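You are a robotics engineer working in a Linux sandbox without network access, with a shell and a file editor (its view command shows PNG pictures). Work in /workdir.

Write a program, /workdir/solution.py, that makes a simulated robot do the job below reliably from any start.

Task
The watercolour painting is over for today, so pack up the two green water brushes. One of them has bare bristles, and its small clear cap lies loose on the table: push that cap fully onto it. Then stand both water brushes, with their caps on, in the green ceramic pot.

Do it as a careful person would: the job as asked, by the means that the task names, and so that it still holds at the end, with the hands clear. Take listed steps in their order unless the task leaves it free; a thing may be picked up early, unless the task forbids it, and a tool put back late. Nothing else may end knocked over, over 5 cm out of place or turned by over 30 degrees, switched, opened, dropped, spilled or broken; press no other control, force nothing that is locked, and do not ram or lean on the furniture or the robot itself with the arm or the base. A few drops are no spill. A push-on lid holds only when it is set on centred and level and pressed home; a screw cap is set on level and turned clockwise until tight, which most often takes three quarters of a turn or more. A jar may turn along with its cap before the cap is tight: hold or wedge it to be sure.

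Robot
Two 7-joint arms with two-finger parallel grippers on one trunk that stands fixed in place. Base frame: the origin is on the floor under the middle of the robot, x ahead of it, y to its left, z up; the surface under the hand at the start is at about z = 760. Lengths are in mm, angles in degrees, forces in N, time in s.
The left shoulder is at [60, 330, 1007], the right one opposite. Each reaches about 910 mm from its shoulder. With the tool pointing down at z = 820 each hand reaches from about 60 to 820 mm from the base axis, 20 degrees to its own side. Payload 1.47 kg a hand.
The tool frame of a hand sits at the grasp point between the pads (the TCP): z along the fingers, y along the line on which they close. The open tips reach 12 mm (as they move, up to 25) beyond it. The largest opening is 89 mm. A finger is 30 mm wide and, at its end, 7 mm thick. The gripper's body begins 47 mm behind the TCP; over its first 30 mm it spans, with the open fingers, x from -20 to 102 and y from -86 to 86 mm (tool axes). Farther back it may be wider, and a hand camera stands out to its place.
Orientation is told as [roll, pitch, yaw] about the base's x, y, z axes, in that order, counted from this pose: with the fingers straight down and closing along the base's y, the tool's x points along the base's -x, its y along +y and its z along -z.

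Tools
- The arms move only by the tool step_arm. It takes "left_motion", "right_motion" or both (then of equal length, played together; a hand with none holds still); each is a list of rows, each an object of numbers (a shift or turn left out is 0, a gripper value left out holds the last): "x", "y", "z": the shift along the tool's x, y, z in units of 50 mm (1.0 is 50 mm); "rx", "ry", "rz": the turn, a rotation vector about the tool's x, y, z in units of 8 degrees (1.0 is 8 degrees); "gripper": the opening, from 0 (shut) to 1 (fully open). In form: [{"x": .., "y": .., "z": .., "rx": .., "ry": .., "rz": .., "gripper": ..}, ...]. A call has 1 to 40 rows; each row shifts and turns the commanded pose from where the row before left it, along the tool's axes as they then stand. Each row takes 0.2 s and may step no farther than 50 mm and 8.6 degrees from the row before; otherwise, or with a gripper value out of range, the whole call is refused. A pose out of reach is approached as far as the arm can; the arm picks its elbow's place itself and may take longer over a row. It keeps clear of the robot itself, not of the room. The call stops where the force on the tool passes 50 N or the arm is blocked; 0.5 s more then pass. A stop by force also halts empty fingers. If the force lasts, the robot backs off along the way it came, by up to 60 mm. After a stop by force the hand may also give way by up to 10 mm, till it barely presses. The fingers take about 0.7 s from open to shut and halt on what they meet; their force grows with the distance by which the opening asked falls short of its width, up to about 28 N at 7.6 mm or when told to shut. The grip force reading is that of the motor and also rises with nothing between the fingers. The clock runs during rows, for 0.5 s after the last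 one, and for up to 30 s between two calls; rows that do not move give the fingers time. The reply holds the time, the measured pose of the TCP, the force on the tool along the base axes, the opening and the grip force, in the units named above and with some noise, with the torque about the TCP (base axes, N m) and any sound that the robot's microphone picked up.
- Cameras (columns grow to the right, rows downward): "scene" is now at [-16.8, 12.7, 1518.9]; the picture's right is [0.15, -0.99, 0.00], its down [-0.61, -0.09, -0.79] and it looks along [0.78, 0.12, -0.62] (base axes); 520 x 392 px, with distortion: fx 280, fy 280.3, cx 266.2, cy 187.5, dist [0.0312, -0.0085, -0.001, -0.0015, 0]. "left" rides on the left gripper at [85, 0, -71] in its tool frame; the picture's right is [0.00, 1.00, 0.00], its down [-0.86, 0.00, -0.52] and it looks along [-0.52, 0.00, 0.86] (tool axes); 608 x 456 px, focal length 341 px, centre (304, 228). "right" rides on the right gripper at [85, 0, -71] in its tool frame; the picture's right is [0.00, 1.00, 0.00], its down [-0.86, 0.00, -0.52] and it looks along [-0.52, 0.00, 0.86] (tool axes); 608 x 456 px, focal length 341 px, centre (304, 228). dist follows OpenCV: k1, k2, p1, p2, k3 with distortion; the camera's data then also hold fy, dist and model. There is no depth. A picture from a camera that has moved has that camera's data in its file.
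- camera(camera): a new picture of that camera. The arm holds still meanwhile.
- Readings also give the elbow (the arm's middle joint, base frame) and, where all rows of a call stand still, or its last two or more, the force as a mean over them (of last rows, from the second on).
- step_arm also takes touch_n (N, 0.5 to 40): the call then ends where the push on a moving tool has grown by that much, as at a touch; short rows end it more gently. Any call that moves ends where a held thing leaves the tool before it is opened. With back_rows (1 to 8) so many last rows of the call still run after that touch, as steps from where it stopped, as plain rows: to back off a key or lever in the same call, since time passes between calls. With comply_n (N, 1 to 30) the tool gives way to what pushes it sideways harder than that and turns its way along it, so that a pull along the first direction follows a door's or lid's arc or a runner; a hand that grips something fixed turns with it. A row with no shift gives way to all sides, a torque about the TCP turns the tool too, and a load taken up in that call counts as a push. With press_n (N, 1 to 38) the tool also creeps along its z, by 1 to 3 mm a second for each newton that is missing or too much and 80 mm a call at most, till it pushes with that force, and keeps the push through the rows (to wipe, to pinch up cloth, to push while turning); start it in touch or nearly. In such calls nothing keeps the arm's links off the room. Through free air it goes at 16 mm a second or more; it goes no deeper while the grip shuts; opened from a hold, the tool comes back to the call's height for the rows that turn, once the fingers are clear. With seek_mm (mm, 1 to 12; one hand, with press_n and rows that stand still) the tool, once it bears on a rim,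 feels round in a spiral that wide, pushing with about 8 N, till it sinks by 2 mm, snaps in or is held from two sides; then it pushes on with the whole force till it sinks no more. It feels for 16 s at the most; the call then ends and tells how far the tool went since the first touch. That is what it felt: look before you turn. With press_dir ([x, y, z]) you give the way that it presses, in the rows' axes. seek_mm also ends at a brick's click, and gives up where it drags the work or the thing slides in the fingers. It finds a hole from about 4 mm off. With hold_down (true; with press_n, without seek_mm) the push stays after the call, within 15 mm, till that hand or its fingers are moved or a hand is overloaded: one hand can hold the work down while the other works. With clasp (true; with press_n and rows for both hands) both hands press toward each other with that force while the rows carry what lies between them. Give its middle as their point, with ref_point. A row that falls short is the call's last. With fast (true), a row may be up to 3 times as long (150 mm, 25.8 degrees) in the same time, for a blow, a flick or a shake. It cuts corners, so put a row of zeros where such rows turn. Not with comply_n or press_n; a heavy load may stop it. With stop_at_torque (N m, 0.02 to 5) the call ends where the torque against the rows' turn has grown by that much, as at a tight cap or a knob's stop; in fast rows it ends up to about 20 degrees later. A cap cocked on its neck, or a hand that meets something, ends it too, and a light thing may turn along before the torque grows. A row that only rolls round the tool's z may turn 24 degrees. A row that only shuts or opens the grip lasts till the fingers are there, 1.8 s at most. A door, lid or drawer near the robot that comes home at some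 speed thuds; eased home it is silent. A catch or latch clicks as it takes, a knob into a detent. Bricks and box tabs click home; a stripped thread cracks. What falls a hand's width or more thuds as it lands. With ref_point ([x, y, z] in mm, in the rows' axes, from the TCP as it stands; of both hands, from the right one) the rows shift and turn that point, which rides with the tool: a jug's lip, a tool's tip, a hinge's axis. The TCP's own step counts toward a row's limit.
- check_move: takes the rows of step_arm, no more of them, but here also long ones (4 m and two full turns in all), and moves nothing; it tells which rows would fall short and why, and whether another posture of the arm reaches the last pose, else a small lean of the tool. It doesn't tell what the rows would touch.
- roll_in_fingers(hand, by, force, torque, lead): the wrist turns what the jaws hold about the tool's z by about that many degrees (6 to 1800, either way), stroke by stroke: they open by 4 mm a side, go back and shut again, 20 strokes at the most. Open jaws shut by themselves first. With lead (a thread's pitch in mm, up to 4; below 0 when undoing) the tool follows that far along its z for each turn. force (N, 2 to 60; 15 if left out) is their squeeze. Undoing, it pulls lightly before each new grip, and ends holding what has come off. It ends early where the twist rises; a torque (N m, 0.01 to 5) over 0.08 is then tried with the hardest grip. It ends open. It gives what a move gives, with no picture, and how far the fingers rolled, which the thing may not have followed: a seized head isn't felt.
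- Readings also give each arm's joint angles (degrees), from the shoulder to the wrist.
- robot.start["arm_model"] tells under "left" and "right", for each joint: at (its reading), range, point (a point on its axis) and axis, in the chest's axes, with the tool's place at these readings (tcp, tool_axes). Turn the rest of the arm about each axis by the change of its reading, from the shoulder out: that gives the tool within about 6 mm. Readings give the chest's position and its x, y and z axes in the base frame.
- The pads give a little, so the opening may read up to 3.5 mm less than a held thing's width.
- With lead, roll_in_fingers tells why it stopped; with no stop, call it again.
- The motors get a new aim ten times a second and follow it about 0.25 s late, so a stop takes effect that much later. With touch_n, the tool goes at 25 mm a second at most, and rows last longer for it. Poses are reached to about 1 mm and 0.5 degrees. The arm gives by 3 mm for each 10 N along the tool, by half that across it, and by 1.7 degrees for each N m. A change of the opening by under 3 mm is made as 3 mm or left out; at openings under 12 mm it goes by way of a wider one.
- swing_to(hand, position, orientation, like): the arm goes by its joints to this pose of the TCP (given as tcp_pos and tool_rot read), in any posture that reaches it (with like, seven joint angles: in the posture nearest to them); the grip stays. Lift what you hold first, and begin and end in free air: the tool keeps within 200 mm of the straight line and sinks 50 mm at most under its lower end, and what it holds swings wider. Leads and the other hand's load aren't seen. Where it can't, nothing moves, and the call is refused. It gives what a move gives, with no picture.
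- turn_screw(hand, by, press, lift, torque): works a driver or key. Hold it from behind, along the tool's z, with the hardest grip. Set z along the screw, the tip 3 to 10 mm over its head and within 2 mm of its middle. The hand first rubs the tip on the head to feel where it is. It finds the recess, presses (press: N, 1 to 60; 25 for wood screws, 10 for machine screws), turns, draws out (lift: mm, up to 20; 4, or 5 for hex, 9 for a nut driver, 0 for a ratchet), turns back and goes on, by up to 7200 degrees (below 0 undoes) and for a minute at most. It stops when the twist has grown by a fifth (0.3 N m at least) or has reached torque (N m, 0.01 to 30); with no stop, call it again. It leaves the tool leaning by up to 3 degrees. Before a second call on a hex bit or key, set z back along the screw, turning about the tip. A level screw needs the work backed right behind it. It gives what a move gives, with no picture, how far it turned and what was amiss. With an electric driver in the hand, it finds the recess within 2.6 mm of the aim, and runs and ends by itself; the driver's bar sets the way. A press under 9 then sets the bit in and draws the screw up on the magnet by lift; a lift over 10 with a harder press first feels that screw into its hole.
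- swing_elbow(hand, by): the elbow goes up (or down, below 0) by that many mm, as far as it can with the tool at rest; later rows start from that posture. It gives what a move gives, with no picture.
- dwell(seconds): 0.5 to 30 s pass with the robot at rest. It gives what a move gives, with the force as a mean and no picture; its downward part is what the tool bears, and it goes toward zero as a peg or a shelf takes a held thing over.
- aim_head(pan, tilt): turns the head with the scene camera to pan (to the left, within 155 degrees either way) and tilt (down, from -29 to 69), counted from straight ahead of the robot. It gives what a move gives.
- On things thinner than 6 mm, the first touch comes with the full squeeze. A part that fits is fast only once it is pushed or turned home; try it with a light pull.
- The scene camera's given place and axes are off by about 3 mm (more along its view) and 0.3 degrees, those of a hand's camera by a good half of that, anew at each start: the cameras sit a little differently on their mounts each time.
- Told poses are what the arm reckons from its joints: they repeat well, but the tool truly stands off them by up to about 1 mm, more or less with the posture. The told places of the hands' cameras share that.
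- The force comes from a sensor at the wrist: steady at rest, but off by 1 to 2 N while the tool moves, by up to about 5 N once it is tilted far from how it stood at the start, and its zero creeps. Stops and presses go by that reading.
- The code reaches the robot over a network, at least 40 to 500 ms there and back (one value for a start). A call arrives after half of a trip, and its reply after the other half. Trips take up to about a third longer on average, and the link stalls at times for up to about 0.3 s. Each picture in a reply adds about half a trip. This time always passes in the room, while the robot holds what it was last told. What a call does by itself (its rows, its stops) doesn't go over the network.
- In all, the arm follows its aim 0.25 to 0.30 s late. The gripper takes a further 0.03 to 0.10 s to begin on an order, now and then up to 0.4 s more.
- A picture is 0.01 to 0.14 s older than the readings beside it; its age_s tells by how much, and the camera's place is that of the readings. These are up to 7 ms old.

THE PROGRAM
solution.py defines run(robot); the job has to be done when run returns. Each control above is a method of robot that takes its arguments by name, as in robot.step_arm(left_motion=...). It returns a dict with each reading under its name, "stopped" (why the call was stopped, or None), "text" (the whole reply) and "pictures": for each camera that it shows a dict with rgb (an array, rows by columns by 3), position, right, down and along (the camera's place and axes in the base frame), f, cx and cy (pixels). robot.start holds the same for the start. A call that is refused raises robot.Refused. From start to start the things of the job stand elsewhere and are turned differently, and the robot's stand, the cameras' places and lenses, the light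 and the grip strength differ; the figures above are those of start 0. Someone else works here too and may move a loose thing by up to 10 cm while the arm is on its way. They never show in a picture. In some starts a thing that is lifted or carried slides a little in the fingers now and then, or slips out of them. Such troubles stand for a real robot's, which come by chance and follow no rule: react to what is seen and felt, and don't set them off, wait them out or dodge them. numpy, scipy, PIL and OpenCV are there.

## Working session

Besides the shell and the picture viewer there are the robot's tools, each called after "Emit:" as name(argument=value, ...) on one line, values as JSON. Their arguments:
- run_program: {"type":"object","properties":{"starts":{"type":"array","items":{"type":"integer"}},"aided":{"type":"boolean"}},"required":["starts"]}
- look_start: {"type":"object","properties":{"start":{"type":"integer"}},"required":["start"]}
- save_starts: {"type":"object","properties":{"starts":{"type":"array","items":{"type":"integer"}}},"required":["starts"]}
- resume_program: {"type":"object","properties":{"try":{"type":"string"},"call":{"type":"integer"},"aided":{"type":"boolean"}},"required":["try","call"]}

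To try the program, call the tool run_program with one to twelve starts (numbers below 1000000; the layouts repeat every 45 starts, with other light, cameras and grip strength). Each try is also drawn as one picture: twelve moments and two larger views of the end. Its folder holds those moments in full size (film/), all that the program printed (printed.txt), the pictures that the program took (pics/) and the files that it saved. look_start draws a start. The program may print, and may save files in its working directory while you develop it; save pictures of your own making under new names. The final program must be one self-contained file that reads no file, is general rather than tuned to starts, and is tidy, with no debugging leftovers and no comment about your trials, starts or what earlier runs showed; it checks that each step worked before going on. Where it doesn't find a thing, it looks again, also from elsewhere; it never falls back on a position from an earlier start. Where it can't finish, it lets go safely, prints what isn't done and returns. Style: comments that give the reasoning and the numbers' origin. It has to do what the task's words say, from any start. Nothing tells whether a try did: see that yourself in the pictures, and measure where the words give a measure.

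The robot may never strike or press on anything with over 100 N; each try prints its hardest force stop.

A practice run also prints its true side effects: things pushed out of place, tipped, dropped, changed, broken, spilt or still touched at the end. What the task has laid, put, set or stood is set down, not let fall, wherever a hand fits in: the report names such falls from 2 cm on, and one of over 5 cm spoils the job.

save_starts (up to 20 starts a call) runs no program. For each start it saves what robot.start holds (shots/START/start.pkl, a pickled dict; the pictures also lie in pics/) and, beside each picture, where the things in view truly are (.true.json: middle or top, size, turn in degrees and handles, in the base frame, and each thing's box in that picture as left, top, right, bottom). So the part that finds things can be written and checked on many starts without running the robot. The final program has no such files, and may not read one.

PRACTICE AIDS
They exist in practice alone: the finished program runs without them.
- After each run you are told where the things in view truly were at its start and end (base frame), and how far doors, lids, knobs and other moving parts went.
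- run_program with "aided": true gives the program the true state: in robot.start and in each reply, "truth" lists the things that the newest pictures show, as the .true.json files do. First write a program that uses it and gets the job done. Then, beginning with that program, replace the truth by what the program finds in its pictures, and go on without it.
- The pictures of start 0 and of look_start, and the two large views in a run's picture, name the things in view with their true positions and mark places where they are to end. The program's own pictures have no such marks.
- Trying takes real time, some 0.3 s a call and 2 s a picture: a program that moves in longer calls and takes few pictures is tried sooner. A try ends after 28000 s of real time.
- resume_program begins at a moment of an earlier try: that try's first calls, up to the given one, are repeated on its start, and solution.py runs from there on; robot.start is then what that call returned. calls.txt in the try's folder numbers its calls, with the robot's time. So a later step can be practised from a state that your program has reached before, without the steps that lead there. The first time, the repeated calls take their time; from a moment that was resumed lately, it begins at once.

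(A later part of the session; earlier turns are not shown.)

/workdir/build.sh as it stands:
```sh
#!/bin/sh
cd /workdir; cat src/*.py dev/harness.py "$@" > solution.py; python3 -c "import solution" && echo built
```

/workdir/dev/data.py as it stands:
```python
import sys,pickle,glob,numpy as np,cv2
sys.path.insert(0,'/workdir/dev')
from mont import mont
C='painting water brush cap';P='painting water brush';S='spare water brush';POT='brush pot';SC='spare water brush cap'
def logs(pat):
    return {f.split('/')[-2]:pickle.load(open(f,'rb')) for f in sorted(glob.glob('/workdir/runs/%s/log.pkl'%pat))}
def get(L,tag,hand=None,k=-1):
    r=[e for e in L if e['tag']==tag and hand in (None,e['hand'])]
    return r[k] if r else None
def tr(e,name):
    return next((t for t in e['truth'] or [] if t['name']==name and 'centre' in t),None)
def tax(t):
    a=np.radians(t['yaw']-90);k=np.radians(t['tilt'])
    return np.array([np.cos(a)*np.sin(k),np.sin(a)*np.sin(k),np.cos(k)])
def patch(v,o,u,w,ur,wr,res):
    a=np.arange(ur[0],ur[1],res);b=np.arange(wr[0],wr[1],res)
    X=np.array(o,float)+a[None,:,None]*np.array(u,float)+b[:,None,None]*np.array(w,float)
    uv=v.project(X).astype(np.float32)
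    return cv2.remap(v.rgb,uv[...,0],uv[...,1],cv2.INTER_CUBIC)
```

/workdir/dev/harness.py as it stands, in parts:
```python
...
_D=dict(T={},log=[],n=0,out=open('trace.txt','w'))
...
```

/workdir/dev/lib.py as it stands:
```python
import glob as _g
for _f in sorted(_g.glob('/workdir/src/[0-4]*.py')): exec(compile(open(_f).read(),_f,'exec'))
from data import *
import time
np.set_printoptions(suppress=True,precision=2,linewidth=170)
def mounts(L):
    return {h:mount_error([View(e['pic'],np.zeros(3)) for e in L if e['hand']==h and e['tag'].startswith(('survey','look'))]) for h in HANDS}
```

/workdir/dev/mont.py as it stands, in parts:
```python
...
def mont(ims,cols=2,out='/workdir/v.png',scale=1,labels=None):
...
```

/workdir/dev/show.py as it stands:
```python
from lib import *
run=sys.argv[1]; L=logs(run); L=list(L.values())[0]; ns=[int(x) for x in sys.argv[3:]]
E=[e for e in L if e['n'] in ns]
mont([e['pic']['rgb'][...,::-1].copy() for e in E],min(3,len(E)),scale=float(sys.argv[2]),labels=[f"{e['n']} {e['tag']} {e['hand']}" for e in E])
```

Emit:
run_program(starts=[253,248,209,210,211,212])

```text
start 253: the program ran to its end; ended at 702 s after 502 calls; force stops 0; side effects: none; picture: runs/023_start253/film.png
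truly, at the start (base frame, mm): painting water brush middle [702.0, -132.0, 768.0], turned -179.0 degrees; spare water brush middle [755.0, 247.0, 768.0], turned -79.0 degrees; black ink pad lid middle [710.0, -670.0, 774.0], turned -94.0 degrees; brush pot middle [621.0, 93.0, 810.0], turned 20.0 degrees; black ink pad middle [710.0, -670.0, 767.0], turned -94.0 degrees; white art board middle [710.0, -450.0, 761.0], turned -3.0 degrees; spare water brush cap middle [696.0, 235.0, 771.0], turned -79.0 degrees; black gesso jar lid middle [719.0, 320.0, 814.0], turned 5.0 degrees; black gesso jar middle [719.0, 320.0, 789.0], turned 5.0 degrees; stamped watercolour card middle [718.0, 41.0, 760.0], its own corners [[635.0, 137.0, 760.0], [643.0, -81.0, 760.0], [771.0, -75.0, 760.0], [844.0, 146.0, 760.0]], 100% lying open; upper clip handle middle [762.0, 285.0, 770.0], turned to -0.0 degrees (shut 0.0, open 24.0)
truly, at the end (base frame, mm): painting water brush middle [616.0, 69.0, 840.0], turned -104.0 degrees; brush pot top [623.0, 94.0, 767.0], turned 20.0 degrees; spare water brush middle [604.0, 83.0, 837.0], turned -22.0 degrees; flat gesso brush middle [709.0, 584.0, 765.0], turned -2.0 degrees; black ink pad lid middle [710.0, -670.0, 774.0], turned -94.0 degrees; black ink pad middle [710.0, -670.0, 767.0], turned -94.0 degrees; white art board middle [710.0, -450.0, 761.0], turned -3.0 degrees; heat tool cord middle [745.0, 590.0, 767.0]; heat tool middle [772.0, 461.0, 782.0], turned 86.0 degrees; black gesso jar lid middle [719.0, 320.0, 814.0], turned 5.0 degrees; black gesso jar middle [719.0, 320.0, 789.0], turned 5.0 degrees
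truly, parts that move: upper clip handle turns from 0 (shut) to 24 (open) degrees: -0 at the start, -0 to -0 on the way, -0 at the end; journal cover turns from 0 (shut) to 189 (open) degrees: -0 at the start, -0 to -0 on the way, -0 at the end; heat tool switch slides from 0 (shut) to 8 (open) mm: 0 at the start, 0 to 0 on the way, 0 at the end
Trying again: the cap has shifted in the fingers.
Trying again: the right arm was stopped: stopped in row 10 (right hand): the held thing left the tool; the commanded pose is now the measured one.
Trying again: the cap has shifted in the fingers.
Trying again: the left arm was stopped: stopped in row 7 (left hand): the held thing left the tool; the commanded pose is now the measured one.
Trying again: the cap has shifted in the fingers.

start 248: the program ran to its end; ended at 303 s after 228 calls; force stops 1, the hardest at 50 N; side effects: none; picture: runs/023_start248/film.png
truly, at the start (base frame, mm): painting water brush middle [652.0, -232.0, 768.0], turned -179.0 degrees; brush pot top [409.0, 98.0, 767.0], turned 144.0 degrees; spare water brush middle [705.0, 147.0, 768.0], turned -79.0 degrees; brush pot middle [409.0, 98.0, 810.0], turned 144.0 degrees; black ink pad lid middle [660.0, -770.0, 774.0], turned -94.0 degrees; black ink pad middle [660.0, -770.0, 767.0], turned -94.0 degrees; black gesso jar lid middle [669.0, 220.0, 814.0], turned 5.0 degrees; white art board middle [660.0, -550.0, 761.0], turned -3.0 degrees; spare water brush cap middle [646.0, 135.0, 771.0], turned -79.0 degrees; black gesso jar middle [669.0, 220.0, 789.0], turned 5.0 degrees; upper clip handle middle [712.0, 185.0, 770.0], turned to -0.0 degrees (shut 0.0, open 24.0); wide letter clip middle [715.0, 181.0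, 764.0], turned -142.0 degrees; heat tool switch middle [719.0, 325.0, 804.0], slid to 0.0 (shut 0.0, open 8.0); painting water brush cap middle [750.0, 130.0, 765.0], turned -112.0 degrees; heat tool middle [722.0, 361.0, 782.0], turned 86.0 degrees; stamped watercolour card middle [667.0, -59.0, 760.0], its own corners [[584.0, 37.0, 760.0], [593.0, -181.0, 760.0], [722.0, -175.0, 760.0], [794.0, 46.0, 760.0]], 100% lying open
truly, at the end (base frame, mm): painting water brush middle [398.0, 76.0, 839.0], turned -120.0 degrees; spare water brush middle [415.0, 87.0, 831.0], turned 57.0 degrees; white art board middle [660.0, -550.0, 761.0], turned -3.0 degrees; flat gesso brush middle [659.0, 484.0, 765.0], turned -2.0 degrees; heat tool cord middle [695.0, 490.0, 767.0]; black ink pad lid middle [660.0, -770.0, 774.0], turned -94.0 degrees; black ink pad middle [660.0, -770.0, 767.0], turned -94.0 degrees; quarter sheet of kitchen paper middle [725.0, -395.0, 760.0], its own corners [[663.0, -348.0, 760.0], [678.0, -457.0, 760.0], [787.0, -442.0, 760.0], [772.0, -333.0, 760.0]], 100% lying open; heat tool middle [722.0, 361.0, 782.0], turned 86.0 degrees; black gesso jar lid middle [669.0, 220.0, 814.0], turned 5.0 degrees; sprig rubber stamp middle [830.0, -520.0, 771.0], turned -86.0 degrees
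truly, parts that move: upper clip handle turns from 0 (shut) to 24 (open) degrees: -0 at the start, -0 to -0 on the way, -0 at the end; heat tool switch slides from 0 (shut) to 8 (open) mm: 0 at the start, 0 to 0 on the way, 0 at the end; journal cover turns from 0 (shut) to 189 (open) degrees: -0 at the start, -0 to -0 on the way, -0 at the end

start 209: the program ran to its end; ended at 462 s after 338 calls; force stops 0; side effects: spare brush cap was dropped, not set down; picture: runs/023_start209/film.png
truly, at the start (base frame, mm): painting water brush middle [652.0, -182.0, 768.0], turned -179.0 degrees; brush pot top [422.0, 258.0, 767.0], turned -166.0 degrees; spare water brush middle [705.0, 197.0, 768.0], turned -79.0 degrees; brush pot middle [422.0, 258.0, 810.0], turned -166.0 degrees; stamped watercolour card middle [667.0, -8.0, 760.0], its own corners [[584.0, 87.0, 760.0], [593.0, -130.0, 760.0], [722.0, -124.0, 760.0], [794.0, 96.0, 760.0]], 100% lying open; black gesso jar lid middle [669.0, 270.0, 814.0], turned 5.0 degrees; spare water brush cap middle [646.0, 185.0, 771.0], turned -79.0 degrees; black gesso jar middle [669.0, 270.0, 789.0], turned 5.0 degrees; upper clip handle middle [712.0, 235.0, 770.0], turned to -0.0 degrees (shut 0.0, open 24.0); heat tool switch middle [719.0, 375.0, 804.0], slid to 0.0 (shut 0.0, open 8.0); wide letter clip middle [715.0, 231.0, 764.0], turned -142.0 degrees; painting water brush cap middle [750.0, 180.0, 765.0], turned -112.0 degrees; black disc magnet middle [829.0, -186.0, 770.0], turned -98.0 degrees; heat tool middle [721.0, 411.0, 782.0], turned 86.0 degrees; quarter sheet of kitchen paper middle [725.0, -345.0, 760.0], its own corners [[663.0, -298.0, 760.0], [678.0, -407.0, 760.0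], [787.0, -392.0, 760.0], [772.0, -283.0, 760.0]], 100% lying open
truly, at the end (base frame, mm): painting water brush middle [403.0, 242.0, 839.0], turned -130.0 degrees; spare water brush middle [426.0, 247.0, 831.0], turned -168.0 degrees; flat gesso brush middle [659.0, 534.0, 765.0], turned -2.0 degrees; white art board middle [660.0, -500.0, 761.0], turned -3.0 degrees; heat tool cord middle [695.0, 540.0, 767.0]; black ink pad lid middle [660.0, -720.0, 774.0], turned -94.0 degrees; black ink pad middle [660.0, -720.0, 767.0], turned -94.0 degrees; painting water brush cap middle [392.0, 229.0, 897.0], turned -7.0 degrees; brush pot middle [422.0, 258.0, 810.0], turned -166.0 degrees; spare water brush cap middle [420.0, 214.0, 880.0], turned -168.0 degrees; heat tool middle [721.0, 411.0, 782.0], turned 86.0 degrees; black gesso jar lid middle [669.0, 270.0, 814.0], turned 5.0 degrees; black gesso jar middle [669.0, 270.0, 789.0], turned 5.0 degrees; quarter sheet of kitchen paper middle [725.0, -345.0, 760.0], its own corners [[663.0, -298.0, 760.0], [678.0, -407.0, 760.0], [787.0, -392.0, 760.0], [772.0, -283.0, 760.0]], 100% lying open; peony rubber stamp middle [840.0, -575.0, 771.0], turned -95.0 degrees; sprig rubber stamp middle [830.0, -470.0, 771.0], turned -86.0 degrees
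truly, parts that move: upper clip handle turns from 0 (shut) to 24 (open) degrees: -0 at the start, -0 to -0 on the way, -0 at the end; heat tool switch slides from 0 (shut) to 8 (open) mm: 0 at the start, 0 to 0 on the way, 0 at the end; journal cover turns from 0 (shut) to 189 (open) degrees: -0 at the start, -0 to -0 on the way, -0 at the end
Trying again: the right arm was stopped: stopped in row 7 (right hand): the held thing left the tool; the commanded pose is now the measured one.
Trying again: the left arm was stopped: stopped in row 5 (left hand): the held thing left the tool; the commanded pose is now the measured one.

start 210: the program ran to its end; ended at 337 s after 237 calls; force stops 0; side effects: none; picture: runs/023_start210/film.png
truly, at the start (base frame, mm): painting water brush middle [652.0, -132.0, 768.0], turned -179.0 degrees; spare water brush middle [705.0, 247.0, 768.0], turned -79.0 degrees; black gesso jar lid middle [669.0, 320.0, 814.0], turned 5.0 degrees; black gesso jar middle [669.0, 320.0, 789.0], turned 5.0 degrees; spare water brush cap middle [646.0, 235.0, 771.0], turned -79.0 degrees; brush pot middle [516.0, -5.0, 810.0], turned -153.0 degrees; heat tool switch middle [719.0, 425.0, 804.0], slid to 0.0 (shut 0.0, open 8.0); upper clip handle middle [712.0, 285.0, 770.0], turned to -0.0 degrees (shut 0.0, open 24.0); wide letter clip middle [715.0, 281.0, 764.0], turned -142.0 degrees; heat tool middle [722.0, 461.0, 782.0], turned 86.0 degrees; painting water brush cap middle [750.0, 230.0, 765.0], turned -112.0 degrees; matte medium cap middle [844.0, 268.0, 863.0], turned -38.0 degrees; matte medium bottle middle [844.0, 268.0, 814.0], turned -38.0 degrees; stamped watercolour card middle [667.0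, 41.0, 760.0], its own corners [[584.0, 137.0, 760.0], [593.0, -81.0, 760.0], [722.0, -75.0, 760.0], [794.0, 146.0, 760.0]], 100% lying open; heat tool cord middle [695.0, 590.0, 767.0]; flat gesso brush middle [659.0, 584.0, 765.0], turned -2.0 degrees
truly, at the end (base frame, mm): painting water brush middle [508.0, -15.0, 831.0], turned -79.0 degrees; spare water brush middle [526.0, -17.0, 832.0], turned 30.0 degrees; flat gesso brush middle [659.0, 584.0, 765.0], turned -2.0 degrees; black ink pad lid middle [660.0, -670.0, 774.0], turned -94.0 degrees; black ink pad middle [660.0, -670.0, 767.0], turned -94.0 degrees; white art board middle [660.0, -450.0, 761.0], turned -3.0 degrees; heat tool cord middle [695.0, 590.0, 767.0]; heat tool middle [722.0, 461.0, 782.0], turned 86.0 degrees; black gesso jar lid middle [669.0, 320.0, 814.0], turned 5.0 degrees; black gesso jar middle [669.0, 320.0, 789.0], turned 5.0 degrees; upper clip handle middle [712.0, 285.0, 770.0], turned to -0.0 degrees (shut 0.0, open 24.0); quarter sheet of kitchen paper middle [725.0, -295.0, 760.0], its own corners [[663.0, -248.0, 760.0], [678.0, -357.0, 760.0], [787.0, -342.0, 760.0], [772.0, -233.0, 760.0]], 100% lying open; peony rubber stamp middle [840.0, -525.0, 771.0], turned -95.0 degrees; tulip rubber stamp middle [835.0, -635.0, 771.0], turned -87.0 degrees
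truly, parts that move: heat tool switch slides from 0 (shut) to 8 (open) mm: 0 at the start, 0 to 0 on the way, 0 at the end; upper clip handle turns from 0 (shut) to 24 (open) degrees: -0 at the start, -0 to -0 on the way, -0 at the end; journal cover turns from 0 (shut) to 189 (open) degrees: -0 at the start, -0 to -0 on the way, -0 at the end

start 211: the program ran to its end; ended at 1246 s after 1037 calls; force stops 0; side effects: none; picture: runs/023_start211/film.png
truly, at the start (base frame, mm): painting water brush middle [652.0, -182.0, 768.0], turned -179.0 degrees; spare water brush middle [705.0, 197.0, 768.0], turned -79.0 degrees; brush pot middle [357.0, 122.0, 810.0], turned 144.0 degrees; black gesso jar lid middle [669.0, 270.0, 814.0], turned 5.0 degrees; black gesso jar middle [669.0, 270.0, 789.0], turned 5.0 degrees; spare water brush cap middle [646.0, 185.0, 771.0], turned -79.0 degrees; heat tool switch middle [719.0, 375.0, 804.0], slid to 0.0 (shut 0.0, open 8.0); upper clip handle middle [712.0, 235.0, 770.0], turned to -0.0 degrees (shut 0.0, open 24.0); wide letter clip middle [715.0, 231.0, 764.0], turned -142.0 degrees; heat tool middle [722.0, 411.0, 782.0], turned 86.0 degrees; white art board middle [660.0, -500.0, 761.0], turned -3.0 degrees; painting water brush cap middle [750.0, 180.0, 765.0], turned -112.0 degrees; black ink pad lid middle [660.0, -720.0, 774.0], turned -94.0 degrees; black ink pad middle [660.0, -720.0, 767.0], turned -94.0 degrees
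truly, at the end (base frame, mm): painting water brush middle [518.0, -38.0, 770.0], turned 135.0 degrees; brush pot top [357.0, 122.0, 767.0], turned 144.0 degrees; spare water brush middle [705.0, 197.0, 768.0], turned -79.0 degrees; flat gesso brush middle [659.0, 534.0, 765.0], turned -2.0 degrees; white art board middle [660.0, -500.0, 761.0], turned -3.0 degrees; heat tool cord middle [695.0, 540.0, 767.0]; black ink pad lid middle [660.0, -720.0, 774.0], turned -94.0 degrees; black ink pad middle [660.0, -720.0, 767.0], turned -94.0 degrees; heat tool middle [722.0, 411.0, 782.0], turned 86.0 degrees; painting water brush cap middle [485.0, 235.0, 765.0], turned -73.0 degrees; black gesso jar lid middle [669.0, 270.0, 814.0], turned 5.0 degrees; quarter sheet of kitchen paper middle [725.0, -345.0, 760.0], its own corners [[663.0, -298.0, 760.0], [678.0, -407.0, 760.0], [787.0, -392.0, 760.0], [772.0, -283.0, 760.0]], 100% lying open; black gesso jar middle [669.0, 270.0, 789.0], turned 5.0 degrees; peony rubber stamp middle [840.0, -575.0, 771.0], turned -95.0 degrees; sprig rubber stamp middle [830.0, -470.0, 771.0], turned -86.0 degrees
truly, parts that move: heat tool switch slides from 0 (shut) to 8 (open) mm: 0 at the start, 0 to 0 on the way, 0 at the end; upper clip handle turns from 0 (shut) to 24 (open) degrees: -0 at the start, -0 to -0 on the way, -0 at the end; journal cover turns from 0 (shut) to 189 (open) degrees: -0 at the start, -0 to -0 on the way, -0 at the end
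Trying again: the right arm was stopped: stopped in row 9 (right hand): the held thing left the tool; the commanded pose is now the measured one.
Trying again: the left arm was stopped: stopped in row 7 (left hand): the held thing left the tool; the commanded pose is now the measured one.
Giving up: too many steps went wrong.
Not done: the cap is not known to be fully on its brush.
Not done: only 0 of the 2 water brushes are known to stand in the pot.

start 212: the program ran to its end; ended at 471 s after 327 calls; force stops 0; side effects: none; picture: runs/023_start212/film.png
truly, at the start (base frame, mm): painting water brush middle [602.0, -232.0, 768.0], turned -179.0 degrees; spare water brush middle [655.0, 147.0, 768.0], turned -79.0 degrees; brush pot middle [462.0, 210.0, 810.0], turned 165.0 degrees; black gesso jar lid middle [619.0, 220.0, 814.0], turned 5.0 degrees; black gesso jar middle [619.0, 220.0, 789.0], turned 5.0 degrees; heat tool switch middle [669.0, 325.0, 804.0], slid to 0.0 (shut 0.0, open 8.0); spare water brush cap middle [596.0, 135.0, 771.0], turned -79.0 degrees; heat tool middle [672.0, 361.0, 782.0], turned 86.0 degrees; upper clip handle middle [662.0, 185.0, 770.0], turned to -0.0 degrees (shut 0.0, open 24.0); wide letter clip middle [665.0, 181.0, 764.0], turned -142.0 degrees; flat gesso brush middle [609.0, 484.0, 765.0], turned -2.0 degrees; stamped watercolour card middle [617.0, -59.0, 760.0], its own corners [[534.0, 37.0, 760.0], [543.0, -181.0, 760.0], [672.0, -175.0, 760.0], [744.0, 46.0, 760.0]], 100% lying open; heat tool cord middle [645.0, 490.0, 767.0]; painting water brush cap middle [700.0, 130.0, 765.0], turned -112.0 degrees; matte medium cap middle [794.0, 168.0, 863.0], turned -38.0 degrees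; matte medium bottle middle [794.0, 168.0, 814.0], turned -38.0 degrees
truly, at the end (base frame, mm): painting water brush middle [454.0, 186.0, 840.0], turned 50.0 degrees; spare water brush middle [470.0, 199.0, 831.0], turned -8.0 degrees; white art board middle [610.0, -550.0, 761.0], turned -3.0 degrees; flat gesso brush middle [609.0, 484.0, 765.0], turned -2.0 degrees; heat tool cord middle [645.0, 490.0, 767.0]; black ink pad lid middle [610.0, -770.0, 774.0], turned -94.0 degrees; black ink pad middle [610.0, -770.0, 767.0], turned -94.0 degrees; quarter sheet of kitchen paper middle [675.0, -395.0, 760.0], its own corners [[613.0, -348.0, 760.0], [628.0, -457.0, 760.0], [737.0, -442.0, 760.0], [722.0, -333.0, 760.0]], 100% lying open; heat tool middle [672.0, 361.0, 782.0], turned 86.0 degrees; sprig rubber stamp middle [780.0, -520.0, 771.0], turned -86.0 degrees; brush pot middle [462.0, 210.0, 810.0], turned 165.0 degrees; painting water brush cap middle [450.0, 171.0, 897.0], turned -15.0 degrees; spare water brush cap middle [465.0, 167.0, 881.0], turned -8.0 degrees; peony rubber stamp middle [790.0, -625.0, 771.0], turned -95.0 degrees; black gesso jar lid middle [619.0, 220.0, 814.0], turned 5.0 degrees; black gesso jar middle [619.0, 220.0, 789.0], turned 5.0 degrees
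truly, parts that move: heat tool switch slides from 0 (shut) to 8 (open) mm: 0 at the start, 0 to 0 on the way, 0 at the end; upper clip handle turns from 0 (shut) to 24 (open) degrees: -0 at the start, -0 to -0 on the way, -0 at the end; journal cover turns from 0 (shut) to 189 (open) degrees: -0 at the start, -0 to -0 on the way, -0 at the end
Trying again: the right arm was stopped: stopped in row 5 (right hand): the held thing left the tool; the commanded pose is now the measured one.
Trying again: the left arm was stopped: stopped in row 4 (left hand): the held thing left the tool; the commanded pose is now the measured one.
```

```bash
cd /workdir && python3 dev/sum.py '023*' | cut -c1-900
```

```text
023_start209 caps(1.3) caps(0.32,0.37,0.45,0.28) g0.0 g5.1! scap.81 scap.8 e0.6 h.82 e4.0 LAY caps(1.26,0.63,0.32,0.26) g0.0 g0.0 sbare.82 sbare.82 e0.0 h.88 scap.67 scap.7 e0.7 h.0 meet896. LEFT 
   86:TROUBLE the right arm was stopped: stopped in row 7 (right hand): the held thing left the tool; the commanded pose is now the meas
   e3.4 LAY POT0 caps(1.48,0.9,0.8,0.73) caps(0.55,0.63,0.47,0.34) g1.2 g0.0 sbare.67 sbare.68 e1.3 h.81 scap.63 scap.57 e0.5 h.92 meet937. h.89 h.86 gap1.3 h.56 SNAP P16.5 h.67 P-3.3 h.62 h.47 e1.6 POT1 g1.4 scapp.62 scapp.62 e-0.1 h.7 LEFT THUD, THUD 
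   227:TROUBLE the left arm was stopped: stopped in row 5 (left hand): the held thing left the tool; the commanded pose is now the measur
   POT1 g0.0 scapp.62 scapp.65 e0.7 h.71 h.49 e0.7 POT2
023_start210 caps(1.22) caps(0.49,0.38,0.42,0.41) g0.0 g4.9! scap.68 scap.64 e0.3 h.72 e3.5 LAY caps(1.18,0.46) g0.0 g0.0 sbare.79 sbare.77 e0.1 h.87 scap.56 scap.58 e0.5 h.0 meet896. h.96 h.83 gap11.5 gap11.4 h.96 h.83 gap-1.1 h.57 SNAP P17.4 h.65 P-3.4 h.59 h.52 e0.9 POT1 g1.4 scapp.6 scapp.63 e-0.3 h.71 h.54 e0.9 POT2
023_start211 caps(1.25) caps(0.48,0.36,0.38,0.39) g0.0 g5.2! scap.81 scap.81 e0.5 h.78 e3.4 LAY caps(1.23) g0.0 g0.0 sbare.8 sbare.79 e0.3 h.86 scap.8 scap.76 e0.3 h.95 meet987. LEFT THUD 
   87:TROUBLE the right arm was stopped: stopped in row 9 (right hand): the held thing left the tool; the commanded pose is now the meas
   e2.9 LAY POT0 caps(1.34,0.67,0.59,0.62) caps(0.36,0.42) g0.5 g4.0! scap.7 scap.7 e0.6 h.69 e19.3 LAY caps(1.31,0.61,0.31,0.29) g0.5 g4.0! scap.77 scap.74 e0.5 h.93 e3.3 LAY caps(1.28,0.53,0.32,0.47) g0.5 g0.0 sbare.7 sbare.73 e0.2 h.76 scap.62 scap.47 e0.5 h.86 meet989. LEFT THUD 
   181:TROUBLE the left arm was stopped: stopped in row 7 (left hand): the held thing left the tool; the commanded pose is now the measur
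   e3.4 LAY caps(0.46,0.39,0.28,0.32) POT0 caps() POT0 caps(0.45) POT0 caps(0.43,0.33,0.36,0.3) POT0 caps() POT0 caps(0.4,0.4,0.36,0.35) POT0 caps(0.39) POT0 caps(0.37,0.34) POT0 caps(0.39,0.57,0.36,0.36) POT0 caps(0.42,0.37) POT0 caps(0.37,0.44,0.32) POT0 caps(0.34) POT0 caps(0.36,0.32,0.31,0.29) POT0 caps(0.37,0.37,0.3,0.32) POT0 caps(0.36,0.36,0.37,0.38) POT0 caps(0.33,0.33) POT0 caps(0.29) POT0 caps(0.35) POT0 caps(0.38,0.33,0.34,0.42) POT0 caps(0.39,0.38,0.29) POT0 caps(0.41,0.33,0.31) POT0 caps(0.39,0.4,0.35,0.4) POT0 caps(0.42,0.3,0.3) POT0
023_start212 caps(1.29,0.46) caps() g0.0 g4.6! scap.82 scap.81 e-0.8 h.61 e3.4 LAY caps(1.29,0.68,0.61,0.8) g0.0 g0.0 sbare.82 sbare.76 e0.1 h.87 LEFT 
   75:TROUBLE the right arm was stopped: stopped in row 5 (right hand): the held thing left the tool; the commanded pose is now the meas
   POT0 caps() g0.0 g0.0 sbare.81 sbare.8 e0.1 h.85 scap.83 scap.82 e-0.7 h.8 meet896. h.95 h.83 gap0.8 h.48 SNAP P15.4 h.66 P-3.6 h.54 h.5 e2.0 POT1 g1.4 scapp.59 scapp.62 e-1.1 h.69 LEFT 
   195:TROUBLE the left arm was stopped: stopped in row 4 (left hand): the held thing left the tool; the commanded pose is now the measur
   POT1 g3.8! scapp.67 scapp.64 e-1.0 h.67 e3.2 LAY g0.0 scapp.6 scapp.56 e-0.6 h.65 h.46 e0.6 POT2
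023_start248 caps(1.24,0.59) caps(0.48,0.39,0.47,0.43) g0.0 g5.1! scap.79 scap.73 e0.1 h.68 48:STOP stopped in row 10 (left hand): the force on the tool passed its limit at 50 N (the re e4.2 LAY caps(1.22,0.34,0.44) g0.0 g0.0 sbare.78 sbare.77 e1.1 h.86 scap.73 scap.72 e0.3 h.81 meet898. h.81 h.83 gap0.5 h.56 SNAP P14.9 h.62 P-3.3 h.59 h.52 e1.8 POT1 g1.4 scapp.62 scapp.61 e0.4 h.67 h.57 e0.8 POT2
023_start253 caps(1.3,0.31,0.46) caps(0.5,0.62) g0.0 g5.7! scap.72 scap.7 e-0.1 h.86 e4.0 LAY caps(1.34,0.47,0.51,0.44) g0.0 g0.0 sbare.82 sbare.77 e0.8 h.87 scap.5 scap.52 e-0.1 h.75 meet987. h.97 h.81 
   87:TROUBLE the cap has shifted in the fingers
   e26.6 LAY LEFT POT0 caps(1.24,0.4,0.61,0.4) caps(0.81,0.41,0.28,0.28) g0.0 g0.0 sbare.74 sbare.75 e0.9 h.87 scap.58 scap.52 e-0.0 h.79 meet937. h.85 h.85 
   145:TROUBLE the cap has shifted in the fingers
   e15.4 LAY e3.6 LAY caps(1.29,0.51,0.4,0.33) caps(0.44,0.35,0.48) g0.0 g0.0 sbare.81 sbare.79 e0.8 h.88 scap.59 scap.47 e-0.1 h.82 meet938. LEFT 
   197:TROUBLE the left arm was stopped: stopped in row 7 (left hand): the held thing left the tool; the commanded pose is now the measur
   e3.7 LAY caps(0.41,0.39,0.38,0.36) caps(1.05,0.4,0.43,0.36) g0.0 g0.0 sbare.79 sbare.79 e0.7 h.9 scap.44 scap.42 e-0.1 h.97 meet938. h.98 h.84 
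   245:TROUBLE the cap has shifted in the fingers
   e1.1 LAY e3.6 LAY caps(1.23,0.54,0.38,0.49) caps(0.33,0.28,0.31,0.32) g0.0 g0.0 sbare.8 sbare.81 e0.7 h.9 scap.51 scap.51 e-0.2 h.69 meet937. h.85 h.83 gap-1.1 h.5 SNAP P18.5 h.67 P-3.2 h.57 h.51 e1.9 POT1 g1.2 scapp.66 scapp.69 e-0.4 h.74 h.59 e-0.4 POT2
```

```bash
cd /workdir && sed -n '/^\[181/,$p' runs/023_start211/trace.txt | head -24 | cut -c1-250; echo; sed -n '/^\[44 /,/^\[52 /p' runs/023_start248/trace.txt | cut -c1-400; echo;  sed -n '/^\[222 /,$p' runs/023_start209/trace.txt | cut -c1-250
```

```text
[181 289] STOP stopped in row 7 (left hand): the held thing left the tool; the commanded pose is now the measured one
[181 289] HEARD thud
[181 289] TROUBLE the left arm was stopped: stopped in row 7 (left hand): the held thing left the tool; the commanded pose is now the measured one
[183 290] way right [522.  21. 832.] [522.  21. 938.] [518.  -6. 883.] [513. -33. 828.] [513. -33. 828.] cpu 0.1
[186 299] feel_down right early 3.4
[188 301] lay_down right right bare brush [463.3  16.7 764.4] [ 0.71 -0.71  0.05]
[188 301] empty_hands 
[194 310] caps [([621.0, 43.0], 0.46), ([622.0, -116.0], 0.39), ([621.0, 73.0], 0.28), ([623.0, -80.0], 0.32)]
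[194 310] inspect [516. -36. 768.] ['capped brush [776.3 212.6 764.4] [-0.97 -0.21  0.05]', 'bare brush [463.3  16.7 764.4] [ 0.71 -0.71  0.05]']
[195 316] park right 
[201 325] look_into_pot 340 [356.97 121.45 860.  ] []
[202 330] park left 
[206 335] inspect 380 0.82 [516. -36. 768.] ['capped brush [776.3 212.6 764.4] [-0.97 -0.21  0.05]']
[210 341] inspect 380 0.82 [318. -36. 768.] ['capped brush [776.3 212.6 764.4] [-0.97 -0.21  0.05]']
[214 348] inspect 380 0.82 [713. -36. 768.] ['capped brush [776.3 212.6 764.4] [-0.97 -0.21  0.05]', 'bare brush [465.6  14.6 764.4] [ 0.7  -0.71  0.05]']
[218 354] caps []
[218 354] inspect [517. -38. 768.] ['capped brush [776.3 212.6 764.4] [-0.97 -0.21  0.05]', 'bare brush [465.6  14.6 764.4] [ 0.7  -0.71  0.05]']
[219 358] park right 
[223 364] look_into_pot 340 [357.32 122.23 860.  ] []
[224 369] park left 
[228 374] inspect 380 0.82 [517. -38. 768.] ['capped brush [776.3 212.6 764.4] [-0.97 -0.21  0.05]']
[232 380] inspect 380 0.82 [320. -38. 768.] ['capped brush [776.3 212.6 764.4] [-0.97 -0.21  0.05]']
[236 387] inspect 380 0.82 [715. -38. 768.] ['capped brush [776.3 212.6 764.4] [-0.97 -0.21  0.05]', 'bare brush [465.4  14.2 764.4] [ 0.7  -0.71  0.05]']
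[240 393] caps [([594.0, -117.0], 0.45)]


[222 366] feel_down left early -0.1
[226 370] check_hold left capped brush c[53.5 -0.  20.6] w[-1.    0.   -0.05] 13.3 [0.7, 0.62]
[226 370] plan_standing left foot [ 19.   8. -93.] way [ 0.05 -0.2   0.98] z[ 0.25 -0.93 -0.26]
[226 370] way left [654. 182. 834.] [654. 182. 939.] [549. 220. 993.] [ 444.  258. 1046.] [ 444.  258. 1011.] cpu 0.3
[227 374] STOP stopped in row 5 (left hand): the held thing left the tool; the commanded pose is now the measured one
[227 374] HEARD thud, thud
[227 374] TROUBLE the left arm was stopped: stopped in row 5 (left hand): the held thing left the tool; the commanded pose is now the measured one
[228 375] empty_hands 
[234 384] look_into_pot 340 [423.42 258.93 860.  ] ['capped brush [421.  260.2 770. ] [-0.22 -0.24  0.95]']
[238 391] inspect 380 0.82 [675. 210. 924.] ['capped brush [724.7 178.7 764.4] [-0.99  0.16  0.05]']
[242 397] inspect [649. 191. 768.] ['capped brush [724.5 179.4 764.4] [-0.99  0.15  0.05]']
[242 397] plan_grasp left capped brush cost 0.0 proper True [127.8   0.   20.6] z[ 0.  0. -1.]
[245 403] sight left capped brush [725.1 178.2 764.4] [-0.98  0.17  0.05] [0.62]
[247 405] sight left capped brush [725.1 179.1 764.4] [-0.99  0.15  0.05] [0.65]
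[249 408] feel_down left early 0.7
[253 412] check_hold left capped brush c[53.2  0.8 17.6] w[-1.   -0.02 -0.05] 12.3 [0.71, 0.61]
[253 412] plan_standing left foot [ 15.  22. -93.] way [ 0.09 -0.33  0.94] z[ 0.24 -0.89 -0.39]
[253 412] way left [599. 199. 832.] [599. 199. 937.] [522. 225. 990.] [ 445.  251. 1042.] [ 445.  251. 1007.] cpu 0.2
[257 428] check_hold left capped brush c[52.6 -0.1 20.3] w[-1.   -0.   -0.08] 12.3 [0.49, 0.48]
[259 436] feel_down left early 0.7
[262 447] park right 
[268 457] look_into_pot 380 [423.27 257.6  860.  ] ['capped brush [435.3 290.4 770. ] [-0.11 -0.58  0.81]', 'capped brush [418.  259.1 770. ] [-0.19 -0.23  0.95]']
[268 457] empty_hands 
[269 462] park left 
[269 462] park right 
```

```bash
cd /workdir && sed -n '/^\[7[0-9] /,/^\[95 /p' runs/023_start253/trace.txt | cut -c1-250 | head -24; grep -n -B6 "cap has shifted" runs/023_start253/trace.txt | tail -16 | cut -c1-250
```

```text
[71 126] sight left cap [629.3 277.5 766.5] [-0.7  -0.71 -0.05] [0.5]
[73 127] sight left cap [629.5 277.7 766.5] [-0.7  -0.71 -0.05] [0.52]
[76 131] feel_down left early -0.1
[80 134] check_hold left cap c[-12.9   0.1  10.8] w[-0.89  0.01 -0.46] 12.4 [0.75]
[80 134] plan_meeting right left [ 580. -119.  987.] z[ 0.28  0.21 -0.94]
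[80 134] way right [ 701. -138.  831.] [ 701. -138.  831.] [ 641. -129.  909.] [ 580. -119.  987.] [ 580. -119.  987.] cpu 0.0
[81 139] way left [619. 268. 830.] [619. 268. 865.] [618. 138. 918.] [618.   8. 970.] [618.   8. 970.] cpu 0.2
[86 148] check_hold left cap c[ 2.7 -0.1  8.4] w[-0.81  0.   -0.58] 12.4 [0.97]
[87 148] check_hold right bare brush c[ 7.8  0.2 17.7] w[ 1.   -0.   -0.05] 19.2 [0.81, 0.74]
[87 148] measure_cap right left cap c[ 4.3 -0.1  6.2] w[-0.81  0.   -0.58] 12.4 [0.5]
[87 148] TROUBLE the cap has shifted in the fingers
[89 151] way right [ 580. -119.  987.] [ 580. -119. 1022.] [ 580. -239. 1004.] [ 580. -359.  987.] [ 580. -359.  987.] cpu 0.1
[90 156] way left [578. -31. 949.] [578. -31. 984.] [524.  21. 931.] [470.  72. 878.] [470.  72. 808.] cpu 0.1
[93 163] feel_down left early 26.6
[95 165] lay_down left left cap [470.   46.  766.5] [-0.    1.   -0.05]
--
59-[139 236] way left [474.  59. 830.] [474.  59. 830.] [474. 259. 830.] [474. 459. 830.] [474. 459. 830.] cpu 0.1
60-[140 243] way right [ 590. -335.  831.] [ 590. -335.  866.] [ 560. -107.  902.] [530. 121. 937.] [530. 121. 937.] cpu 0.1
61-[141 247] way left [473. 458. 830.] [473. 458. 830.] [521. 353. 877.] [569. 247. 924.] [569. 247. 924.] cpu 0.0
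62-[144 252] check_hold left cap c[ 0.2  0.2 11.1] w[-0.92  0.   -0.39] 12.4 [0.85]
63-[145 252] check_hold right bare brush c[ 7.6 -0.2 17.8] w[ 1.    0.01 -0.06] 19.2 [0.85, 0.78]
64-[145 252] measure_cap right left cap c[-1.   0.2 12.8] w[-0.92  0.   -0.39] 12.4 [0.51]
65:[145 252] TROUBLE the cap has shifted in the fingers
--
112-[239 409] way left [537. 314. 830.] [537. 314. 830.] [537. 374. 830.] [537. 434. 830.] [537. 434. 830.] cpu 0.0
113-[240 413] way right [ 560. -180.  831.] [ 560. -180.  936.] [545. -30. 937.] [530. 121. 938.] [530. 121. 938.] cpu 0.1
114-[241 417] way left [536. 434. 830.] [536. 434. 830.] [548. 342. 885.] [559. 250. 939.] [559. 250. 904.] cpu 0.1
115-[244 425] check_hold left cap c[ 3.  -0.3  8.3] w[-0.81  0.   -0.58] 12.4 [0.98]
116-[245 425] check_hold right bare brush c[ 8.  -0.1 18.4] w[ 1.    0.   -0.05] 19.2 [0.84, 0.78]
117-[245 425] measure_cap right left cap c[-10.5  -0.4  27.2] w[-0.81  0.   -0.58] 12.4 [0.62]
118:[245 425] TROUBLE the cap has shifted in the fingers
```

```bash
cd /workdir && sed -n '/^\[4[0-9] /,+0p' runs/023_start248/trace.txt | cut -c1-420; python3 dev/sum.py '019*' | cut -c1-500; awk '$2>370 && $2<380' runs/023_start209/calls.txt; cd dev; cat > t29.py <<'EOF'
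from lib import *
ims=[];lab=[]
for run,ns in (('023_start253',(80,86,87,144,145,244)),):
    L=list(logs(run).values())[0]
    for e in L:
        if e['n'] in ns: ims.append(e['pic']['rgb'][130:370,184:424,::-1].copy()); lab.append(f"{e['n']} {e['tag']} {e['hand']}")
mont(ims,3,scale=2,labels=lab)
EOF
python3 t29.py; cp ../v.png ../v2.png; python3 show.py 023_start211 0.9 192 194 204 206 212 214
```

```text
[41 75] feel_down left early 0.1
[45 79] check_hold left cap c[-17.5   0.2  19.7] w[-1.   -0.   -0.06] 12.5 [0.68]
[46 83] park right 
[46 83] way left [766. 126. 832.] [766. 126. 902.] [673. 123. 917.] [580. 120. 932.] [580. 120. 827.] cpu 0.3
[48 89] STOP stopped in row 10 (left hand): the force on the tool passed its limit at 50 N (the readings are from after the stop); the commanded pose is now the measured one
[49 90] feel_down left early 4.2
019_start200 caps(1.23) caps(0.45,0.41) g0.0 g5.8! scap.68 scap.65 e0.2 h.91 e3.8 LAY caps(1.08,0.71,0.5) g0.0 g0.0 sbare.84 sbare.8 e0.1 h.89 scap.43 scap.43 e0.2 h.82 meet987. h.0 h.85 gap2.4 h.74 SNAP P20.3 h.87 P-3.5 h.79 h.59 e1.8 POT1 g1.4 scapp.66 scapp.66 e-0.4 LEFT 
   167:TROUBLE the left arm was stopped: stopped in row 2 (left hand): the held thing left the tool; the commanded pose is now the measur
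   POT1 g3.9 scapp.66 scapp.68 e-0.7 h.75 h.6 e0.7 POT2
019_start201 caps(1.23,0.34) caps() g0.0 g5.7! scap.76 scap.7 e0.3 h.74 e4.2 LAY caps(1.39,0.42,0.76) g0.0 g0.0 sbare.84 sbare.78 e0.2 h.87 scap.83 scap.83 e0.5 h.98 meet897. h.77 h.84 gap3.9 h.7 SNAP P18.0 h.87 P-3.4 h.8 h.56 e1.8 POT1 g1.7 scapp.61 scapp.63 e-0.1 h.72 h.61 e0.2 POT2
019_start202 caps(0.86) caps() caps(1.18) g0.0 g4.9! scap.75 scap.69 e-0.9 h.48 e4.2 LAY caps(1.14,0.35,0.48) g0.0 g0.0 sbare.82 sbare.82 e0.0 h.88 scap.69 scap.71 e-0.4 h.74 meet897. LEFT THUD 
   90:TROUBLE the left arm was stopped: stopped in row 8 (left hand): the held thing left the tool; the commanded pose is now the measur
   e3.7 LAY caps(0.46) caps(1.3,0.36,0.35) g0.0 g3.5! scap.77 scap.74 e-0.4 h.59 e3.1 LAY caps(1.05) g0.0 g0.0 sbare.83 sbare.82 e-0.1 h.9 scap.59 scap.49 e-0.2 h.83 meet897. h.97 h.82 gap0.9 h.71 SNAP P12.4 h.85 P-3.5 h.83 h.5 e2.2 POT1 g1.2 scapp.63 scapp.62 e-1.1 h.69 h.47 e1.8 POT2
280 372.8 s check_move
281 374.4 s step_arm
282 375.3 s step_arm
283 375.5 s check_move
284 378.4 s step_arm
285 379.9 s step_arm
```

View /workdir/v2.png

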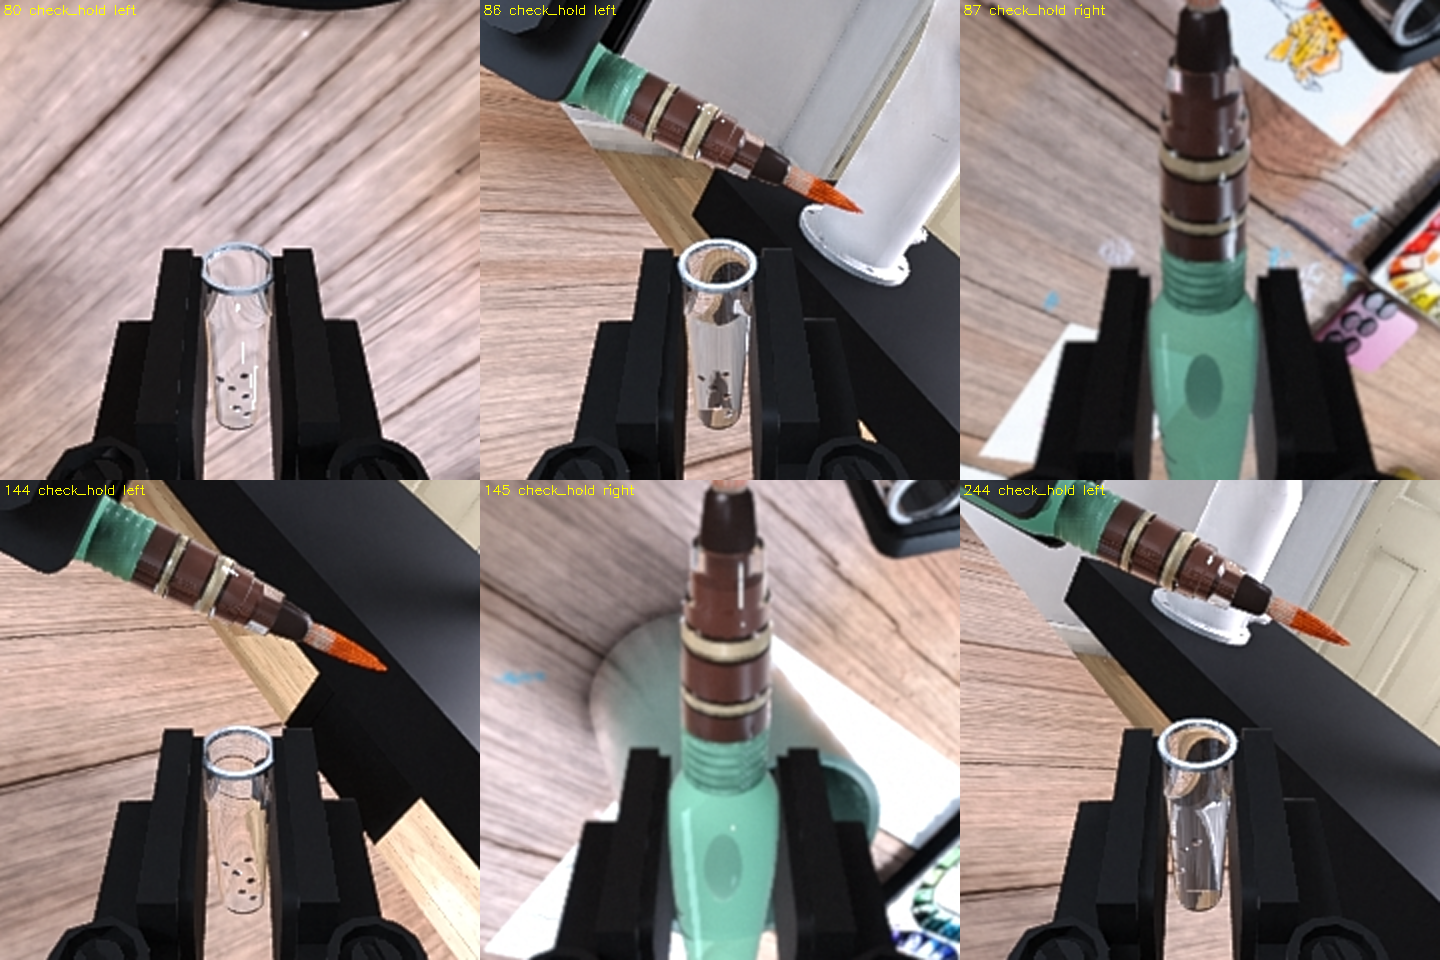

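View /workdir/v.png

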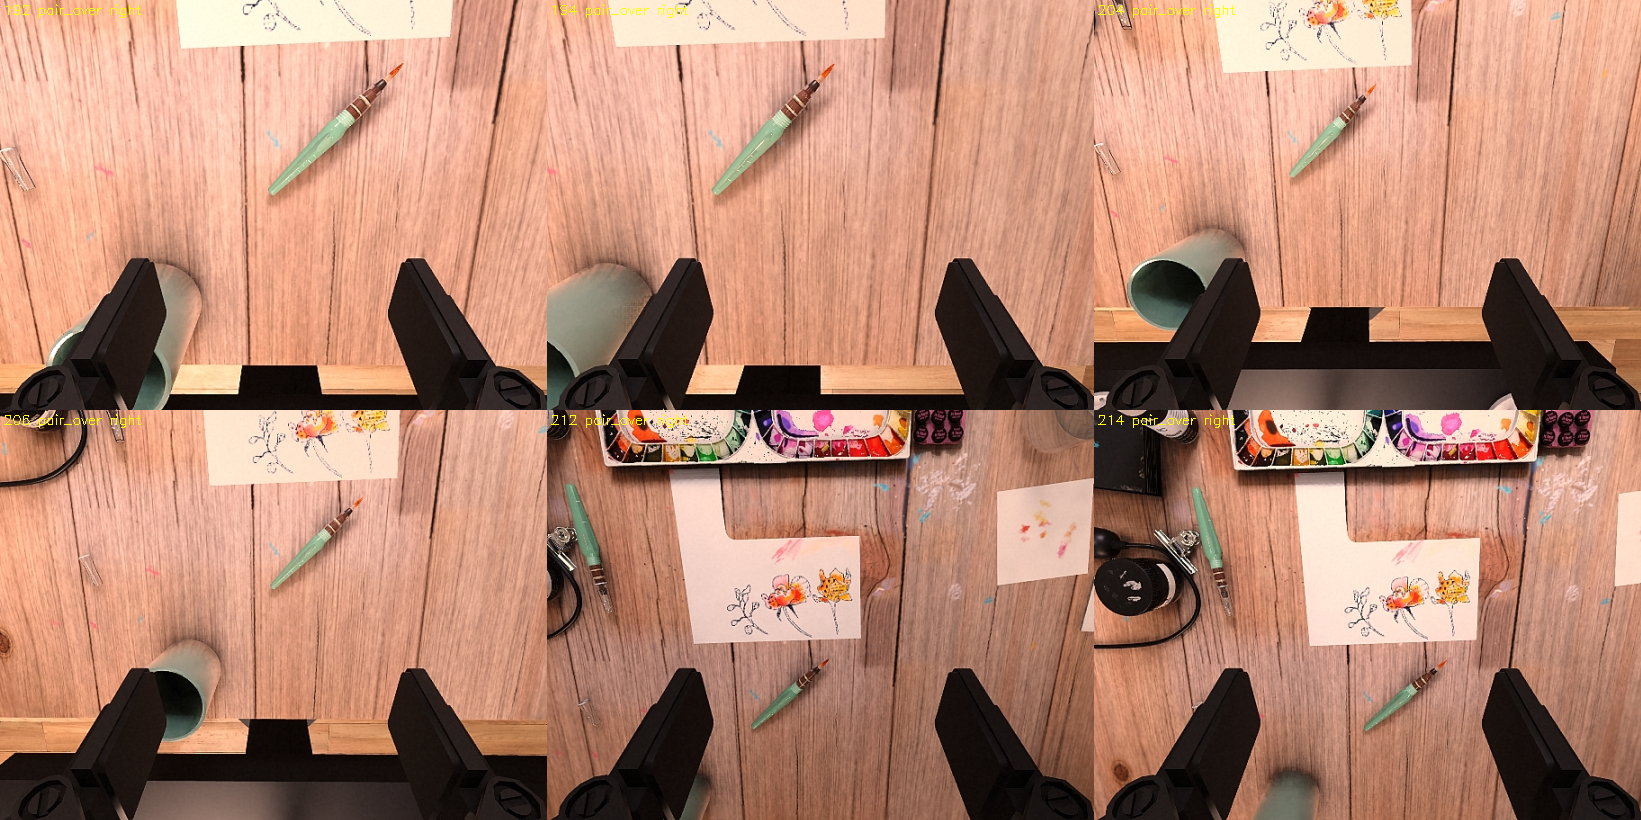

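```bash
cd /workdir && cat > dev/noop.py <<'EOF'

def _main(robot):
    robot.dwell(seconds=2)
_D['main']=_main
EOF
./build.sh dev/noop.py; cat dev/ringset.py | head -30
```

```text
built
from lib import *
import os
def ringset(pats=('015*','016*','017*','018*','019*')):
    out=[]
    for pat in pats:
      f=f'/tmp/ring_{pat[:3]}.pkl'
      if not os.path.exists(f):
        R=[]
        for s,L in logs(pat).items():
          seen=set()
          for e in L:
            if e['stack'][:2]!=['pair_over','inspect'] : continue
            v=View(e['pic'],e['mounts'][e['hand']])
            if v.eye[2]-TABLE>330: continue
            for rod,sc in find_brushes(v):
                if not v.shows(rod.at([0,125])).all(): continue
                k=[k for k,r in e['lying'] if k!='cap' and Rod(*r).distance(rod.at([20,80]),148).max()<12]
                key=(tuple((v.eye/60).round()),tuple((rod.start/20).round()))
                if k and key not in seen: R.append((s,e['n'],k[0],e['pic'],e['mounts'][e['hand']],tuple(rod),sc)); seen.add(key)
        pickle.dump(R,open(f,'wb'))
      out+=pickle.load(open(f,'rb'))
    return out
if __name__=='__main__':
    R=ringset(); rows=[]
    for s,n,k,pic,m,rod,sc in R:
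        v=View(pic,m); rod=Rod(*rod); rows.append((k[:4],ring_on_brush(v,rod),f'{s[1:3]}/{s[9:]}/{n}',patch(v,rod.start,rod.way,np.cross(rod.way,Z),(85,165),(-12,12),0.27)[...,::-1].copy()))
    b=sorted([r for r in rows if r[0]=='bare'],key=lambda r:-r[1]); c=sorted([r for r in rows if r[0]=='capp'],key=lambda r:r[1])
    print(len(b),np.round([r[1] for r in b[:12]],2),len(c),np.round([r[1] for r in c[:12]],2))
    sel=b[:8]+c[:8]; mont([r[3] for r in sel],4,labels=[f'{r[2]} {r[1]:.2f}' for r in sel])
```

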